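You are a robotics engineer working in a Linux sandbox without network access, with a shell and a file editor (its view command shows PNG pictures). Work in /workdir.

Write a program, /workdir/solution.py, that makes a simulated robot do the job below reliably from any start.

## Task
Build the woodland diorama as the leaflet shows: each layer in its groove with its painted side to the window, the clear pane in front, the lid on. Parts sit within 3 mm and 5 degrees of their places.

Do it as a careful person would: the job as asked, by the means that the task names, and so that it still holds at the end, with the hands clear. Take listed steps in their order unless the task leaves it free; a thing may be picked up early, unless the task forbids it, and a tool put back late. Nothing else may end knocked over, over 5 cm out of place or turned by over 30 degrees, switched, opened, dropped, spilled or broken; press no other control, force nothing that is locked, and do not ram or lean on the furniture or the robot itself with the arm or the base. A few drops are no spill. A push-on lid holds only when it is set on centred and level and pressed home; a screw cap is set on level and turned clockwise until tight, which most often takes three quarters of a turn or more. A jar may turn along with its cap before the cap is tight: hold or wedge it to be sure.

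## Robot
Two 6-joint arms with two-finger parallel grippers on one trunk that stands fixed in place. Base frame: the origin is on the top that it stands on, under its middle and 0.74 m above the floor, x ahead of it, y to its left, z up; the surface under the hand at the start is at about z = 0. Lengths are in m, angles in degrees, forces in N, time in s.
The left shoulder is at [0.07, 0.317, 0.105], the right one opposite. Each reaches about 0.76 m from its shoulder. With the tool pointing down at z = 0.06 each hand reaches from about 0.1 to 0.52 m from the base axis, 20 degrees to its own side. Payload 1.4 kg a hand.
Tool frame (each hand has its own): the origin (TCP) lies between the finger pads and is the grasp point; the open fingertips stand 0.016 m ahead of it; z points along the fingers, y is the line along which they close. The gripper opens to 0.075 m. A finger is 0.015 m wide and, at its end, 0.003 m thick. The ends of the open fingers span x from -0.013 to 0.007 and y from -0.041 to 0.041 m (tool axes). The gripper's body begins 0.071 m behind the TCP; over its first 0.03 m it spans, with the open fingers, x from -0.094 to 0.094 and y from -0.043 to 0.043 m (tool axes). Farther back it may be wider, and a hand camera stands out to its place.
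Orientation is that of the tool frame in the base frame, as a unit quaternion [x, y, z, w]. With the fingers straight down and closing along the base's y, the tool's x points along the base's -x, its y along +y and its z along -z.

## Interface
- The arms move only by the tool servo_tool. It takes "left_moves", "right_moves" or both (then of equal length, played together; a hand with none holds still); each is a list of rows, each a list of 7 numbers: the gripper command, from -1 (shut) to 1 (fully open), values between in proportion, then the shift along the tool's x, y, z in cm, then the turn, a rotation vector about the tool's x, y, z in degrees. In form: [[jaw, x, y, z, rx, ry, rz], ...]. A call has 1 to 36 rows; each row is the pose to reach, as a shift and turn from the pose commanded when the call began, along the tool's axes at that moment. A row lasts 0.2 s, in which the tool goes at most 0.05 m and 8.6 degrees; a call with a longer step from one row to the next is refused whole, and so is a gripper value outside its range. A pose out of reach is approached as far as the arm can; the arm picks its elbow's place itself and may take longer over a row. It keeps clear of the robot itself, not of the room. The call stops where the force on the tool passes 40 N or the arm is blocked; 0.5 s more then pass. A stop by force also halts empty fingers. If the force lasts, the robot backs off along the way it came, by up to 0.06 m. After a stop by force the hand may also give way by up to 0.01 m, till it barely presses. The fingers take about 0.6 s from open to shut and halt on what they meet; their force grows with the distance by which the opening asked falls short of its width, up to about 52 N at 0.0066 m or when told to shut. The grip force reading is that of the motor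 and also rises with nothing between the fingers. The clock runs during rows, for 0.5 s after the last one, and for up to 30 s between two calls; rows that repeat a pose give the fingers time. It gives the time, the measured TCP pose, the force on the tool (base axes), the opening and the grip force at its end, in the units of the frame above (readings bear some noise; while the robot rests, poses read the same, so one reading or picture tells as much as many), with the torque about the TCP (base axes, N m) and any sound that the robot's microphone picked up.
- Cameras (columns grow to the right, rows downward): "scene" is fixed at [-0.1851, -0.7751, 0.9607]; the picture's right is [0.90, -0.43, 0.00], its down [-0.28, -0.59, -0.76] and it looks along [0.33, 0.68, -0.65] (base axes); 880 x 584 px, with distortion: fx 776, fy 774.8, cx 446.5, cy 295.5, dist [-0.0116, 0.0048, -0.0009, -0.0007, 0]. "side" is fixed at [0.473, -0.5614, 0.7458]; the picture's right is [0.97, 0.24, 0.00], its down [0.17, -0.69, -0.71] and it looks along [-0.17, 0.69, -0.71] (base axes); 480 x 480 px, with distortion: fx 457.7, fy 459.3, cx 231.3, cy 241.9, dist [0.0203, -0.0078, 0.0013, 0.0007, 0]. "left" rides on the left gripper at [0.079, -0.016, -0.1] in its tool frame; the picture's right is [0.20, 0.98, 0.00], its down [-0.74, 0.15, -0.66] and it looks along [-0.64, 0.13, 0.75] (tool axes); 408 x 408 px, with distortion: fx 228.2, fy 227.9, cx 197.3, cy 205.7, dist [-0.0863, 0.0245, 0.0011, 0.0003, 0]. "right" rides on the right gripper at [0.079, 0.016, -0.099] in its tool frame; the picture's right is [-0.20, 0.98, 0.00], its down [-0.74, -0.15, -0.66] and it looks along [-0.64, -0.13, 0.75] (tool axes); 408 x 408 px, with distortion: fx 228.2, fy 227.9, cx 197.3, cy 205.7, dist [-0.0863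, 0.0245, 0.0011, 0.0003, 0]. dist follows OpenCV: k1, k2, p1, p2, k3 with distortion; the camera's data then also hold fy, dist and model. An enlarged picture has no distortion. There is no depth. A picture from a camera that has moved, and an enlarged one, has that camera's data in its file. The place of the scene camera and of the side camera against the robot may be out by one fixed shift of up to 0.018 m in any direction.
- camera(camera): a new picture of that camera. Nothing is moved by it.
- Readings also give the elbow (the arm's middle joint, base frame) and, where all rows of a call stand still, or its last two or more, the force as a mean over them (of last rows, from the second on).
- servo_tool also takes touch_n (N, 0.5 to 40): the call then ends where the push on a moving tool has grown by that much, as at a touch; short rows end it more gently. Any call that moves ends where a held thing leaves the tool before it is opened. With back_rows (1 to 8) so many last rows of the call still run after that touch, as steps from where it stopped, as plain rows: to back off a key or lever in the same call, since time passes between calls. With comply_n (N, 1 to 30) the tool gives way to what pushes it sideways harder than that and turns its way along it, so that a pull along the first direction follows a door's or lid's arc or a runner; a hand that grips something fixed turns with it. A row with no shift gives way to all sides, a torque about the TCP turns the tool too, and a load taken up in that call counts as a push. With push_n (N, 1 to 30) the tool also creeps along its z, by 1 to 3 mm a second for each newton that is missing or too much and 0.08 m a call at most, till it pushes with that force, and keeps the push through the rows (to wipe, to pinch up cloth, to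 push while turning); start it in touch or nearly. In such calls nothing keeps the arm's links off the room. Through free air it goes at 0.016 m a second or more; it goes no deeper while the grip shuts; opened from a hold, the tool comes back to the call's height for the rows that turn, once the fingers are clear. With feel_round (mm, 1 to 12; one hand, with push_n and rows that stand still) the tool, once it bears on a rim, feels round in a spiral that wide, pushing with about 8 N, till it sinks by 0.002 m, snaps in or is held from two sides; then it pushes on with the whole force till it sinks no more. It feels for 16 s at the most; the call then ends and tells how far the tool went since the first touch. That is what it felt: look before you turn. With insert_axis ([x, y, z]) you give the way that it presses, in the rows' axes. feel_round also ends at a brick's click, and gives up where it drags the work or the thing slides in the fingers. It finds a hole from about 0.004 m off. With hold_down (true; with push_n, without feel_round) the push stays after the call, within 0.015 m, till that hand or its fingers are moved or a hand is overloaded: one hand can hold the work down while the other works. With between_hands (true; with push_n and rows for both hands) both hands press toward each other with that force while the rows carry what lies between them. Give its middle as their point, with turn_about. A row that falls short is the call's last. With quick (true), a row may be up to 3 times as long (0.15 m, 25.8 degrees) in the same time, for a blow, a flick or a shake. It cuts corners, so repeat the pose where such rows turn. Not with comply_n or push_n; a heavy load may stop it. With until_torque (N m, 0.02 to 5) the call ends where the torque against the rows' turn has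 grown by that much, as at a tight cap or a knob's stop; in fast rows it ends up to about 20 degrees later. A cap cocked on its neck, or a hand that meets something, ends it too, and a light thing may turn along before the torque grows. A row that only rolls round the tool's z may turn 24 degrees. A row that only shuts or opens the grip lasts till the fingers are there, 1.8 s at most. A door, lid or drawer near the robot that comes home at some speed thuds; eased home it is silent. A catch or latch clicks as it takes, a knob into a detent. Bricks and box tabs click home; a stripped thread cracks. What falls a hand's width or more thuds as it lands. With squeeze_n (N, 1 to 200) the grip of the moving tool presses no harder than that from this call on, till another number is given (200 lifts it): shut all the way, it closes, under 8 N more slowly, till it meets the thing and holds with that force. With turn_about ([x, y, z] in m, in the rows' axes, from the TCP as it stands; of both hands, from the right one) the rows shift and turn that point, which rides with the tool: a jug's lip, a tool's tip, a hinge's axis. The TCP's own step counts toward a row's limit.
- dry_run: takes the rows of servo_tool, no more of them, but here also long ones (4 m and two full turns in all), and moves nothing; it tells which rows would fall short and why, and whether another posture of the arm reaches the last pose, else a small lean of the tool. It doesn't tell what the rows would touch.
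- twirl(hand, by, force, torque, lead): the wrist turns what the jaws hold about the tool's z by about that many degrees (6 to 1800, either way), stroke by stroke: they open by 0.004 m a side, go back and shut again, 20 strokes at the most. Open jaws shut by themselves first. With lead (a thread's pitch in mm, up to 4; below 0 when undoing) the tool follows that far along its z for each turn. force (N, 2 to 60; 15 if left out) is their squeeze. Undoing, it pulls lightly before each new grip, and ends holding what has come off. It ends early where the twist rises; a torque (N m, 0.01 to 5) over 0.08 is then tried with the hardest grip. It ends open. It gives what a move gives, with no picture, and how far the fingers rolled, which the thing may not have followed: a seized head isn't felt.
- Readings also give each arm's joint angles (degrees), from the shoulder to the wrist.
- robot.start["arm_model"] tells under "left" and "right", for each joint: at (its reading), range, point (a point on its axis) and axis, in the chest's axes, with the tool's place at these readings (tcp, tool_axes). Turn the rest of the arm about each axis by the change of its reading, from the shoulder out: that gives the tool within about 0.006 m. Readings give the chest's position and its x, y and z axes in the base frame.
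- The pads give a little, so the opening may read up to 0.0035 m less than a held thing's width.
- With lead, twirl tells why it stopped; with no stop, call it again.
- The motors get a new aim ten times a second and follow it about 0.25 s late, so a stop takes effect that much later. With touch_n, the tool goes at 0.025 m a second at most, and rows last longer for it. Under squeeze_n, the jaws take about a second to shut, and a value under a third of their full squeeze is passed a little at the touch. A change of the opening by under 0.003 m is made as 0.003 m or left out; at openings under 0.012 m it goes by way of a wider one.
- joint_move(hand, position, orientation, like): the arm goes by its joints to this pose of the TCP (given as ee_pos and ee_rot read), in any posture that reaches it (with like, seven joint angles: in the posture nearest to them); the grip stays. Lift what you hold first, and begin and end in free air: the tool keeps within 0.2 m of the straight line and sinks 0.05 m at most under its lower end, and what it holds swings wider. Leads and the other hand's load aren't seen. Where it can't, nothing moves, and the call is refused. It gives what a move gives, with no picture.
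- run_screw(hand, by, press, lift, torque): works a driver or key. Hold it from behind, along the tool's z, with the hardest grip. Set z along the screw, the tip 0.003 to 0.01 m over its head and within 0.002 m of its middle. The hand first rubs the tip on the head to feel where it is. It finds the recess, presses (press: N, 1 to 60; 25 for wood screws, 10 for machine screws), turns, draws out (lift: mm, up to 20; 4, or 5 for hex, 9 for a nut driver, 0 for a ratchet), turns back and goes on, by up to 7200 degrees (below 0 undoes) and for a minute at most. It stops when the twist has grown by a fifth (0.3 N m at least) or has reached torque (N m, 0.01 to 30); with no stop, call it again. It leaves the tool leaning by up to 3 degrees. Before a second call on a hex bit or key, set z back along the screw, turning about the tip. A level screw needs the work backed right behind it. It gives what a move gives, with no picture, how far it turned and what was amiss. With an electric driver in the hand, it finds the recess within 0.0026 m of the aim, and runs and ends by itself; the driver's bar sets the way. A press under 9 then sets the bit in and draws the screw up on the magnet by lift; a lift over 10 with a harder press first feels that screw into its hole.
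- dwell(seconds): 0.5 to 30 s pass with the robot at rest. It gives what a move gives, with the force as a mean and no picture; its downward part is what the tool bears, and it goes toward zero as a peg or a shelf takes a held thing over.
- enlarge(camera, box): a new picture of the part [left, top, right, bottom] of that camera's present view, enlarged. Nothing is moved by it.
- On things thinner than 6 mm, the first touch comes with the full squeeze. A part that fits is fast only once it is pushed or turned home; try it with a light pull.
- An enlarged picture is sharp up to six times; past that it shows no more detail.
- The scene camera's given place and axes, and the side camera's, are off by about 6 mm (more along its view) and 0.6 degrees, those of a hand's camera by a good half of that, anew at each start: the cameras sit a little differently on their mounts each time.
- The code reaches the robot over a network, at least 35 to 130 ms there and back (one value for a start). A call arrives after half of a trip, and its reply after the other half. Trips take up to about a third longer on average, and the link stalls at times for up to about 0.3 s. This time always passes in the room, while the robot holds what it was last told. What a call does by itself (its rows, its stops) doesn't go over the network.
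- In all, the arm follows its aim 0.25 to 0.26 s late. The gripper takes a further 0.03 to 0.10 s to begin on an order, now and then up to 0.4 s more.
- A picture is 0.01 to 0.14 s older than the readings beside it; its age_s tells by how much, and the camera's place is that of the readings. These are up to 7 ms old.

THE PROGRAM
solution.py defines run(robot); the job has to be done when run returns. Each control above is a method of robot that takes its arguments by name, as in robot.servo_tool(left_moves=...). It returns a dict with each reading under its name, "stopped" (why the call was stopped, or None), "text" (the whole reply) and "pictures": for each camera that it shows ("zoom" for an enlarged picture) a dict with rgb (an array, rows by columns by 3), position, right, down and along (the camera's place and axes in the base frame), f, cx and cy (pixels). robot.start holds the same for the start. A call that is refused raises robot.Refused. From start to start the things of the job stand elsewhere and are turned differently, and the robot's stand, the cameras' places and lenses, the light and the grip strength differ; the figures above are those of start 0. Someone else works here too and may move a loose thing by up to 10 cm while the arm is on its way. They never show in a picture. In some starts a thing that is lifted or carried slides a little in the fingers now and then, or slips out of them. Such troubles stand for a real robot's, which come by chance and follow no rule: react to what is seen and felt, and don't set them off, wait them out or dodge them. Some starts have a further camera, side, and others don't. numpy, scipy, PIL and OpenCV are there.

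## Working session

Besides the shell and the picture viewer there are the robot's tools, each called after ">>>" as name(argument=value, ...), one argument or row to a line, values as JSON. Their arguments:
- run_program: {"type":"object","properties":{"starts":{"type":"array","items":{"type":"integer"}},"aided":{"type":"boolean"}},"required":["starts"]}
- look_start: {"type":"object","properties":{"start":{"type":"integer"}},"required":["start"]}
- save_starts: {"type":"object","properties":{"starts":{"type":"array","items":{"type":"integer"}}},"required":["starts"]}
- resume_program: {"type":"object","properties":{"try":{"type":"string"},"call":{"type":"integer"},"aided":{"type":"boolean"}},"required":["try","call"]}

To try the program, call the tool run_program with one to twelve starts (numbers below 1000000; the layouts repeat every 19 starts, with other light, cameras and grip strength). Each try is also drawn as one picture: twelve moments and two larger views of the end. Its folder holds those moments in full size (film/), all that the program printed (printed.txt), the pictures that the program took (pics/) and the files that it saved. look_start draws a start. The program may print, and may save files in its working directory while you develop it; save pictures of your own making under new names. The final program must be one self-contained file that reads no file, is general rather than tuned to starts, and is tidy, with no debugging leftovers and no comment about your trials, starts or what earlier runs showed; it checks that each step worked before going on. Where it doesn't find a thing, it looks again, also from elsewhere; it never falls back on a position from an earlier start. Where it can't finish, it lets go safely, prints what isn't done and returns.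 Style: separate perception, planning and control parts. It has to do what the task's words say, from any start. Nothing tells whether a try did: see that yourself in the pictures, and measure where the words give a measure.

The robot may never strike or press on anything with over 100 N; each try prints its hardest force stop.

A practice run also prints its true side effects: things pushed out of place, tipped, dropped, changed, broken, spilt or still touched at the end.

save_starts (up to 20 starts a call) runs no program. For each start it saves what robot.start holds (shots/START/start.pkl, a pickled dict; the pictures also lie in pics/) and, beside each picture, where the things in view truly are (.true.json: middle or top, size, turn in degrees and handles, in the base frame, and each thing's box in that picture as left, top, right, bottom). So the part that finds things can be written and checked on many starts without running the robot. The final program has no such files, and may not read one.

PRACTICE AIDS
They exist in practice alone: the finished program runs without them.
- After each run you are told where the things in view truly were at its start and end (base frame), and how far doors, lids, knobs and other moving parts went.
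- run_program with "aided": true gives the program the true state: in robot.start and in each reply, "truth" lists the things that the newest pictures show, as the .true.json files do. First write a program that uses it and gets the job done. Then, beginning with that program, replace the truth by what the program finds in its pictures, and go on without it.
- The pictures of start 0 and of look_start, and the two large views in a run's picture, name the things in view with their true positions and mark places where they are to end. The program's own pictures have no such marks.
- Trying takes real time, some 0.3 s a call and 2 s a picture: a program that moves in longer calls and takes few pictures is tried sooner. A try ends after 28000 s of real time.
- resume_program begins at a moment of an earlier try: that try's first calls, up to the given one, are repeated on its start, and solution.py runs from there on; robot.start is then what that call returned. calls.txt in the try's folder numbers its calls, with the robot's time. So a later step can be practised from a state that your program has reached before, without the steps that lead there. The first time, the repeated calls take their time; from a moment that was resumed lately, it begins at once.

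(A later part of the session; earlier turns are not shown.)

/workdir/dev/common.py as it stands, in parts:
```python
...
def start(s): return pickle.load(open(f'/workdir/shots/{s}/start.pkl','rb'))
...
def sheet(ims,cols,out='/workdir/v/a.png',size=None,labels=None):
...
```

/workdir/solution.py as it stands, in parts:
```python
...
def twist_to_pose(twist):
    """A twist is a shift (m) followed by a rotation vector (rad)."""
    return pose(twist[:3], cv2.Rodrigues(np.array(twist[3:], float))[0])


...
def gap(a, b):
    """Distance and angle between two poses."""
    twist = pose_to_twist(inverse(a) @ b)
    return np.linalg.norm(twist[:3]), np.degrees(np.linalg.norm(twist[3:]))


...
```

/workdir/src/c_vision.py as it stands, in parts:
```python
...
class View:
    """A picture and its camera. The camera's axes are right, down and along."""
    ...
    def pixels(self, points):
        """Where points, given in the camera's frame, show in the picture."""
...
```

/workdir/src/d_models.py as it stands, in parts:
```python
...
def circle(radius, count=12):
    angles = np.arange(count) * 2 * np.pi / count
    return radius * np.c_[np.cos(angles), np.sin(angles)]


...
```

View /workdir/v/a.png

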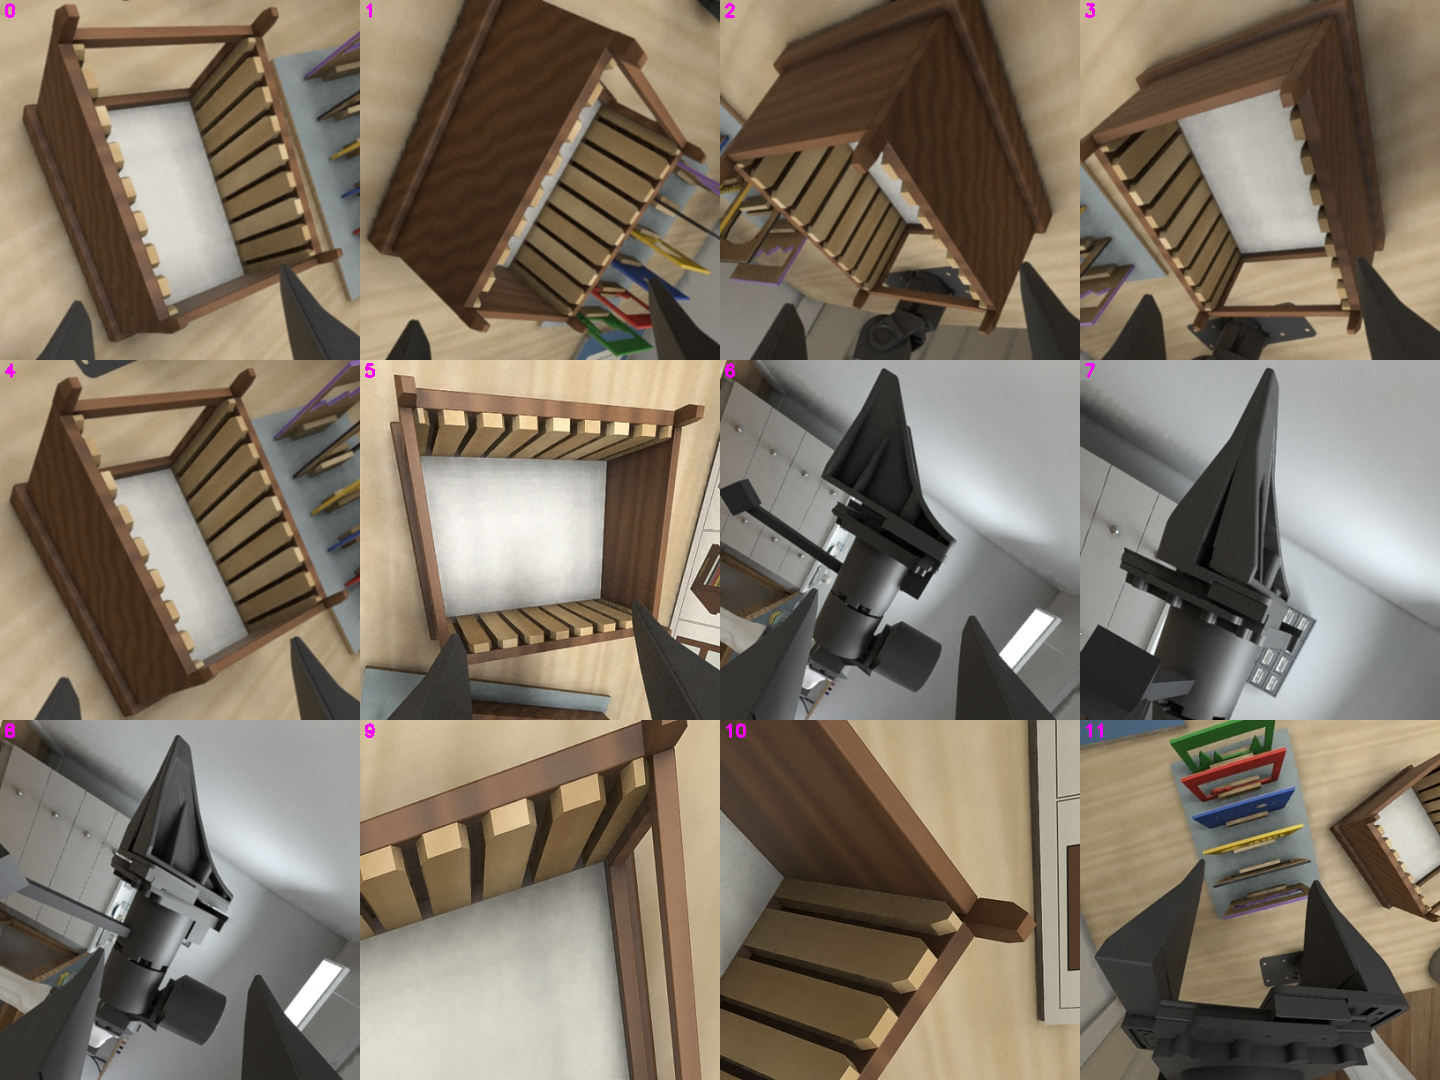

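```bash
cd /workdir && mkdir -p old && cp -r src old/src0 && cp -r dev old/dev0 && cat > src/a_geometry.py <<'EOF'
"""Builds the woodland diorama: seven painted layers and a clear pane go into the grooves
of a case, back to front, and the lid goes on top.

Perception fits models of the kit to pictures, and one Kalman filter holds both where the
things are and how the arms and cameras differ from their readings. Planning picks a hand,
a grip and collision-free paths. Control carries them out and checks each step.
"""

from collections import namedtuple
from functools import lru_cache
from itertools import product

import cv2
import numpy as np
from scipy.optimize import linear_sum_assignment
from scipy.spatial import ConvexHull
from scipy.spatial.transform import Rotation


class Trouble(Exception):
    """A step could not be planned or did not work."""


# ======================================================================
# Geometry. Poses are 4x4 matrices, or stacks of them; lengths are in m,
# angles in degrees.
# ======================================================================

UP = np.array([0.0, 0.0, 1.0])
RANDOM = np.random.default_rng(0)


def unit(v):
    v = np.asarray(v, float)
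    return v / (np.linalg.norm(v, axis=-1, keepdims=True) + 1e-15)


def both(value):
    return -value, value


def pose(position=(0, 0, 0), rotation=np.eye(3)):
    stack = np.broadcast_shapes(np.shape(position)[:-1], np.shape(rotation)[:-2])
    matrix = np.zeros(stack + (4, 4))
    matrix[..., :3, :3], matrix[..., :3, 3], matrix[..., 3, 3] = rotation, position, 1
    return matrix


def shift(x=0.0, y=0.0, z=0.0):
    return pose(np.stack(np.broadcast_arrays(x, y, z), -1))


def turn(axis, degrees):
    c, s = np.cos(np.radians(degrees)), np.sin(np.radians(degrees))
    i, j = {"x": (1, 2), "y": (2, 0), "z": (0, 1)}[axis]
    matrix = np.zeros(np.shape(c) + (4, 4)) + np.eye(4)
    matrix[..., i, i] = matrix[..., j, j] = c
    matrix[..., i, j], matrix[..., j, i] = -s, s
    return matrix


def inverse(matrix):
    return np.linalg.inv(matrix)


def apply(matrix, points):
    points = np.asarray(points, float)
    offset = matrix[..., :3, 3] if points.ndim == 1 else matrix[..., None, :3, 3]
    return points @ np.swapaxes(matrix[..., :3, :3], -1, -2) + offset


def twist_to_pose(twist):
    """A twist is a shift (m) followed by a rotation vector (rad)."""
    return pose(twist[:3], cv2.Rodrigues(np.array(twist[3:], float))[0])


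def pose_to_twist(matrix):
    return np.concatenate([matrix[..., :3, 3], Rotation.from_matrix(matrix[..., :3, :3]).as_rotvec()], -1)


def spread(millimetres, degrees):
    """Standard deviations of a twist."""
    return np.r_[np.ones(3) * millimetres / 1000, np.radians(np.ones(3) * degrees)]


def gap(a, b):
    """Distance and angle between two poses."""
    twist = pose_to_twist(inverse(a) @ b)
    return np.linalg.norm(twist[..., :3], axis=-1), np.degrees(np.linalg.norm(twist[..., 3:], axis=-1))


def blend(a, b, share):
    return a @ twist_to_pose(share * pose_to_twist(inverse(a) @ b))


def on_table(x, y, yaw, z=0.0):
    return shift(x, y, z) @ turn("z", yaw)


def yaw_of(matrix):
    return np.degrees(np.arctan2(matrix[1, 0], matrix[0, 0]))


def ball_row(start, end, radius):
    """Overlapping balls, each as x, y, z and radius, from one point to another."""
    count = int(np.ceil(np.linalg.norm(np.subtract(end, start)) / (1.3 * radius))) + 1
    return np.c_[np.linspace(start, end, count), np.full(count, radius)]


def move_balls(matrix, balls):
    centres = apply(matrix, balls[:, :3])
    return np.concatenate([centres, np.broadcast_to(balls[:, 3:], centres.shape[:-1] + (1,))], -1)
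EOF
cat > src/b_kin.py <<'EOF'


# ======================================================================
# The arms. Joints: swivel, shoulder, elbow, wrist pitch, yaw and roll.
# ======================================================================

HANDS = ("left", "right")
OTHER = {"left": "right", "right": "left"}
SIDE = {"left": 1, "right": -1}
ARM_FOOT = {hand: np.array([0.06, SIDE[hand] * 0.3, 0.105]) for hand in HANDS}
SHOULDER_OUT, UPPER_ARM, FOREARM, FOREARM_RISE, WRIST_LINK = 0.02, 0.264, 0.245, 0.06, 0.074
WRIST_IN_TOOL = np.array([-0.044, 0.0, -0.1663])
LINKS = (shift(x=SHOULDER_OUT), shift(z=UPPER_ARM), shift(x=FOREARM, z=FOREARM_RISE), shift(x=WRIST_LINK),
         turn("y", 90) @ pose(-WRIST_IN_TOOL))
JOINT_LOW = np.array([-148.0, -88, 2, -88, -88, -118])
JOINT_HIGH = np.array([148.0, 118, 175, 88, 88, 118])
FULL_OPENING, FINGERTIP, PINCH = 0.075, 0.016, 0.008


def arm_frames(hand, joints):
    """Poses of the shoulder, the elbow, the wrist's two bends and the tool."""
    q = np.moveaxis(np.asarray(joints, float), -1, 0)
    shoulder = pose(ARM_FOOT[hand]) @ turn("z", q[0]) @ LINKS[0] @ turn("y", q[1])
    elbow = shoulder @ LINKS[1] @ turn("y", q[2] - 90)
    pitch = elbow @ LINKS[2] @ turn("y", q[3])
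    yaw = pitch @ LINKS[3] @ turn("z", q[4])
    return shoulder, elbow, pitch, yaw, yaw @ turn("x", q[5]) @ LINKS[4]


def tool_pose(hand, joints):
    return arm_frames(hand, joints)[-1]


def solve_joints(hand, tool):
    """Joint angles for a tool pose, whatever their limits; beyond its length the arm is stretched."""
    x, y, z = np.moveaxis(apply(tool, WRIST_IN_TOOL) - ARM_FOOT[hand], -1, 0)
    swivel = np.degrees(np.arctan2(y, x))
    local = turn("z", -swivel) @ tool
    pitch = np.arctan2(-local[..., 2, 2], local[..., 0, 2])
    yaw = np.degrees(np.arcsin(local[..., 1, 2].clip(-1, 1)))
    rest = turn("z", -yaw) @ turn("y", -np.degrees(pitch)) @ local
    roll = np.degrees(np.arctan2(rest[..., 2, 1], rest[..., 1, 1]))
    out, height = np.hypot(x, y) - SHOULDER_OUT - WRIST_LINK * np.cos(pitch), z + WRIST_LINK * np.sin(pitch)
    span, fore = np.hypot(out, height), np.hypot(FOREARM, FOREARM_RISE)
    at_shoulder = np.arccos(np.clip((UPPER_ARM ** 2 + span ** 2 - fore ** 2) / (2 * UPPER_ARM * span), -1, 1))
    at_elbow = np.arccos(np.clip((UPPER_ARM ** 2 + fore ** 2 - span ** 2) / (2 * UPPER_ARM * fore), -1, 1))
    shoulder = np.degrees(np.arctan2(out, height) - at_shoulder)
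    elbow = 180 + np.degrees(np.arctan2(FOREARM_RISE, FOREARM) - at_elbow)
    return np.stack([swivel, shoulder, elbow, np.degrees(pitch) - shoulder - elbow + 90, yaw, roll], -1)


def joint_margin(joints):
    """Degrees left to the nearest joint limit or singular posture."""
    shoulder, fore, wrist = np.moveaxis(np.radians(np.cumsum(joints[..., 1:4], -1)), -1, 0)
    wrist_out = (SHOULDER_OUT + UPPER_ARM * np.sin(shoulder) + FOREARM * np.sin(fore)
                 - FOREARM_RISE * np.cos(fore) + WRIST_LINK * np.sin(wrist))
    singular = np.min([joints[..., 2] - 28, 80 - np.abs(joints[..., 4]), (wrist_out - 0.06) * 300], 0)
    return np.minimum(np.minimum(joints - JOINT_LOW, JOINT_HIGH - joints).min(-1), singular)


def gravity_torques(hand, joints):
    """Roughly what the arm's weight puts on each joint, in N m."""
    frames = arm_frames(hand, joints)
    centres = (0, 0, 0.13), (0.12, 0, 0.055), (0.06, 0, 0.05), (0.04, 0, 0), (-0.04, 0, -0.09)
    weights = 12.0, 9.0, 4.5, 4.0, 7.0
    moments = [weight * apply(frame, centre) for weight, frame, centre in zip(weights, frames, centres)]
    torques = np.zeros(np.shape(joints))
    for joint, (link, axis) in enumerate([(0, 1), (1, 1), (2, 1), (3, 2), (3, 0)], 1):
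        lever = sum(moments[joint - 1:]) - sum(weights[joint - 1:]) * frames[link][..., :3, 3]
        torques[..., joint] = lever[..., 0] * frames[link][..., 1, axis] - lever[..., 1] * frames[link][..., 0, axis]
    return torques


def finger_balls(opening):
    """The fingers are wedges: z, their extent in x, and their thickness."""
    sections = [(0.0145, -0.006, 0.004, 0.003), (0.01, -0.011, 0.005, 0.004), (0.004, -0.016, 0.005, 0.005),
                (-0.004, -0.023, 0.006, 0.007), (-0.012, -0.03, 0.006, 0.009), (-0.021, -0.039, 0.007, 0.013),
                (-0.032, -0.052, 0.009, 0.019), (-0.046, -0.074, 0.012, 0.026), (-0.064, -0.096, 0.014, 0.032)]
    return np.concatenate([
        ball_row((low + size / 2, y, z), (high - size / 2, y, z), size / 2)
        for z, low, high, size in sections for y in both((opening + size) / 2)])


@lru_cache(maxsize=64)
def gripper_balls(hand, opening):
    camera = (0.088, -SIDE[hand] * 0.018, -0.11)
    return np.concatenate(
        [finger_balls(opening), ball_row((-0.044, 0, -0.11), (-0.044, 0, -0.17), 0.039),
         ball_row((-0.082, -0.02, -0.1), (-0.082, 0.02, -0.1), 0.02),
         ball_row((-0.01, 0, -0.11), camera, 0.016), ball_row(camera, camera, 0.027)]
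        + [ball_row((-0.085, y, -0.082), (0.001, y, -0.082), 0.018) for y in (-0.034, 0, 0.034)])


FOOT_BALLS = ball_row((0, 0, -0.07), (0, 0, 0), 0.062)
LINK_BALLS = (np.r_[ball_row((0, 0, 0), (0, 0, 0.21), 0.045), [(0, 0, UPPER_ARM, 0.06)]],
              np.r_[[(0.05, 0, 0.05, 0.058)], ball_row((0.1, 0, FOREARM_RISE), (FOREARM, 0, FOREARM_RISE), 0.044)],
              np.array([(0.03, 0, 0.03, 0.045), (WRIST_LINK, 0, 0.065, 0.045)]))
POLE_BALLS = np.concatenate([ball_row((0, 0, 0.02), (0, 0, 0.08), 0.06), ball_row((-0.01, 0, 0.1), (-0.16, 0, 0.53), 0.035),
                             ball_row((-0.16, 0, 0.58), (-0.1, 0, 0.66), 0.08)])


def arm_balls(hand, joints, carried):
    """Balls round the foot and upper arm, round the forearm and wrist, and what the tool carries."""
    frames = arm_frames(hand, joints)
    upper, fore, wrist = (move_balls(frame, balls) for frame, balls in zip(frames, LINK_BALLS))
    foot = move_balls(pose(ARM_FOOT[hand]) + 0 * frames[0], FOOT_BALLS)
    return np.concatenate([foot, upper], -2), np.concatenate([fore, wrist], -2), move_balls(frames[-1], carried)
EOF
cat > dev/t_balls.py <<'EOF'
from common import *
ims=[]
for s,c in ((0,'scene'),(5,'scene'),(0,'side'),(18,'scene')):
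    z=start(s); v=View(z['pictures'][c]); im=v.rgb.copy(); m=np.zeros(im.shape[:2],np.uint8)
    B=[POLE_BALLS]
    for h in HANDS:
        T=pose(z[h+'_ee_pos'],Rotation.from_quat(z[h+'_ee_rot']).as_matrix()); q=solve_joints(h,T); print(q,z[h+'_joint angles'],z[h+'_ee_pos'],z[h+'_ee_rot'],gravity_torques(h,q))
        B+=arm_balls(h,q,gripper_balls(h,.075))
    for b in np.concatenate(B):
        d=apply(inverse(v.pose),b[:3]); cv2.circle(m,v.pixels(d).round().astype(int).tolist(),int(b[3]/d[2]*v.focal[0]+.5),1,-1)
    im[cv2.morphologyEx(m,cv2.MORPH_GRADIENT,np.ones((2,2)))>0]=(255,0,0); ims.append(im)
print(len(gripper_balls('left',.075)))
sheet(ims,2,size=500)
EOF
cd dev && python3 t_balls.py
```

```text
[ 59.0424   0.9293 103.2713  76.1737   0.175   58.4688] [-59.0, 1.0, 0.0, 103.2, 76.2, 90.3, -58.4] [0.157, 0.5356, 0.127] [-0.005, 1.0, -0.002, -0.003] [ 0.      5.407   5.2768  0.1987 -0.026   0.0001]
[ 0.2262 24.7732 72.9232 81.9567  0.456   0.5713] [0.2, 24.8, 0.0, 72.8, 82.0, 89.5, 0.6] [0.3989, -0.2969, 0.1308] [0.003, 1.0, 0.004, 0.003] [ 0.      8.5961  5.2322  0.2078 -0.0058 -0.0002]
[-0.3182 24.7694 73.0008 81.7671 -0.454  -0.7784] [0.3, 24.8, 0.0, 73.0, 81.8, 89.5, 0.7] [0.3994, 0.2962, 0.1304] [-0.004, 1.0, -0.004, 0.004] [0.     8.6002 5.2367 0.2114 0.0059 0.0002]
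[ 0.213  24.8828 72.723  81.9323  0.4548  0.6732] [0.2, 24.9, 0.0, 72.8, 81.9, 89.5, 0.6] [0.3998, -0.2969, 0.1309] [0.004, 1.0, 0.004, 0.004] [ 0.      8.6124  5.2345  0.2113 -0.0058 -0.0002]
[ 59.0424   0.9293 103.2713  76.1737   0.175   58.4688] [-59.0, 1.0, 0.0, 103.2, 76.2, 90.3, -58.4] [0.157, 0.5356, 0.127] [-0.005, 1.0, -0.002, -0.003] [ 0.      5.407   5.2768  0.1987 -0.026   0.0001]
[ 0.2262 24.7732 72.9232 81.9567  0.456   0.5713] [0.2, 24.8, 0.0, 72.8, 82.0, 89.5, 0.6] [0.3989, -0.2969, 0.1308] [0.003, 1.0, 0.004, 0.003] [ 0.      8.5961  5.2322  0.2078 -0.0058 -0.0002]
[-0.2104 24.7849 72.8688 81.7684 -0.5679 -0.7862] [0.2, 24.8, 0.0, 72.9, 81.8, 89.4, 0.8] [0.3999, 0.2965, 0.1308] [-0.005, 1.0, -0.005, 0.005] [0.     8.6042 5.2388 0.2149 0.0073 0.0003]
[ 0.1997 24.9479 72.6713 82.0331  0.4554  0.7741] [0.2, 24.8, 0.0, 72.9, 81.9, 89.6, 0.8] [0.3996, -0.2969, 0.1308] [0.005, 1.0, 0.004, 0.003] [ 0.      8.6173  5.2312  0.2078 -0.0059 -0.0002]
126
```

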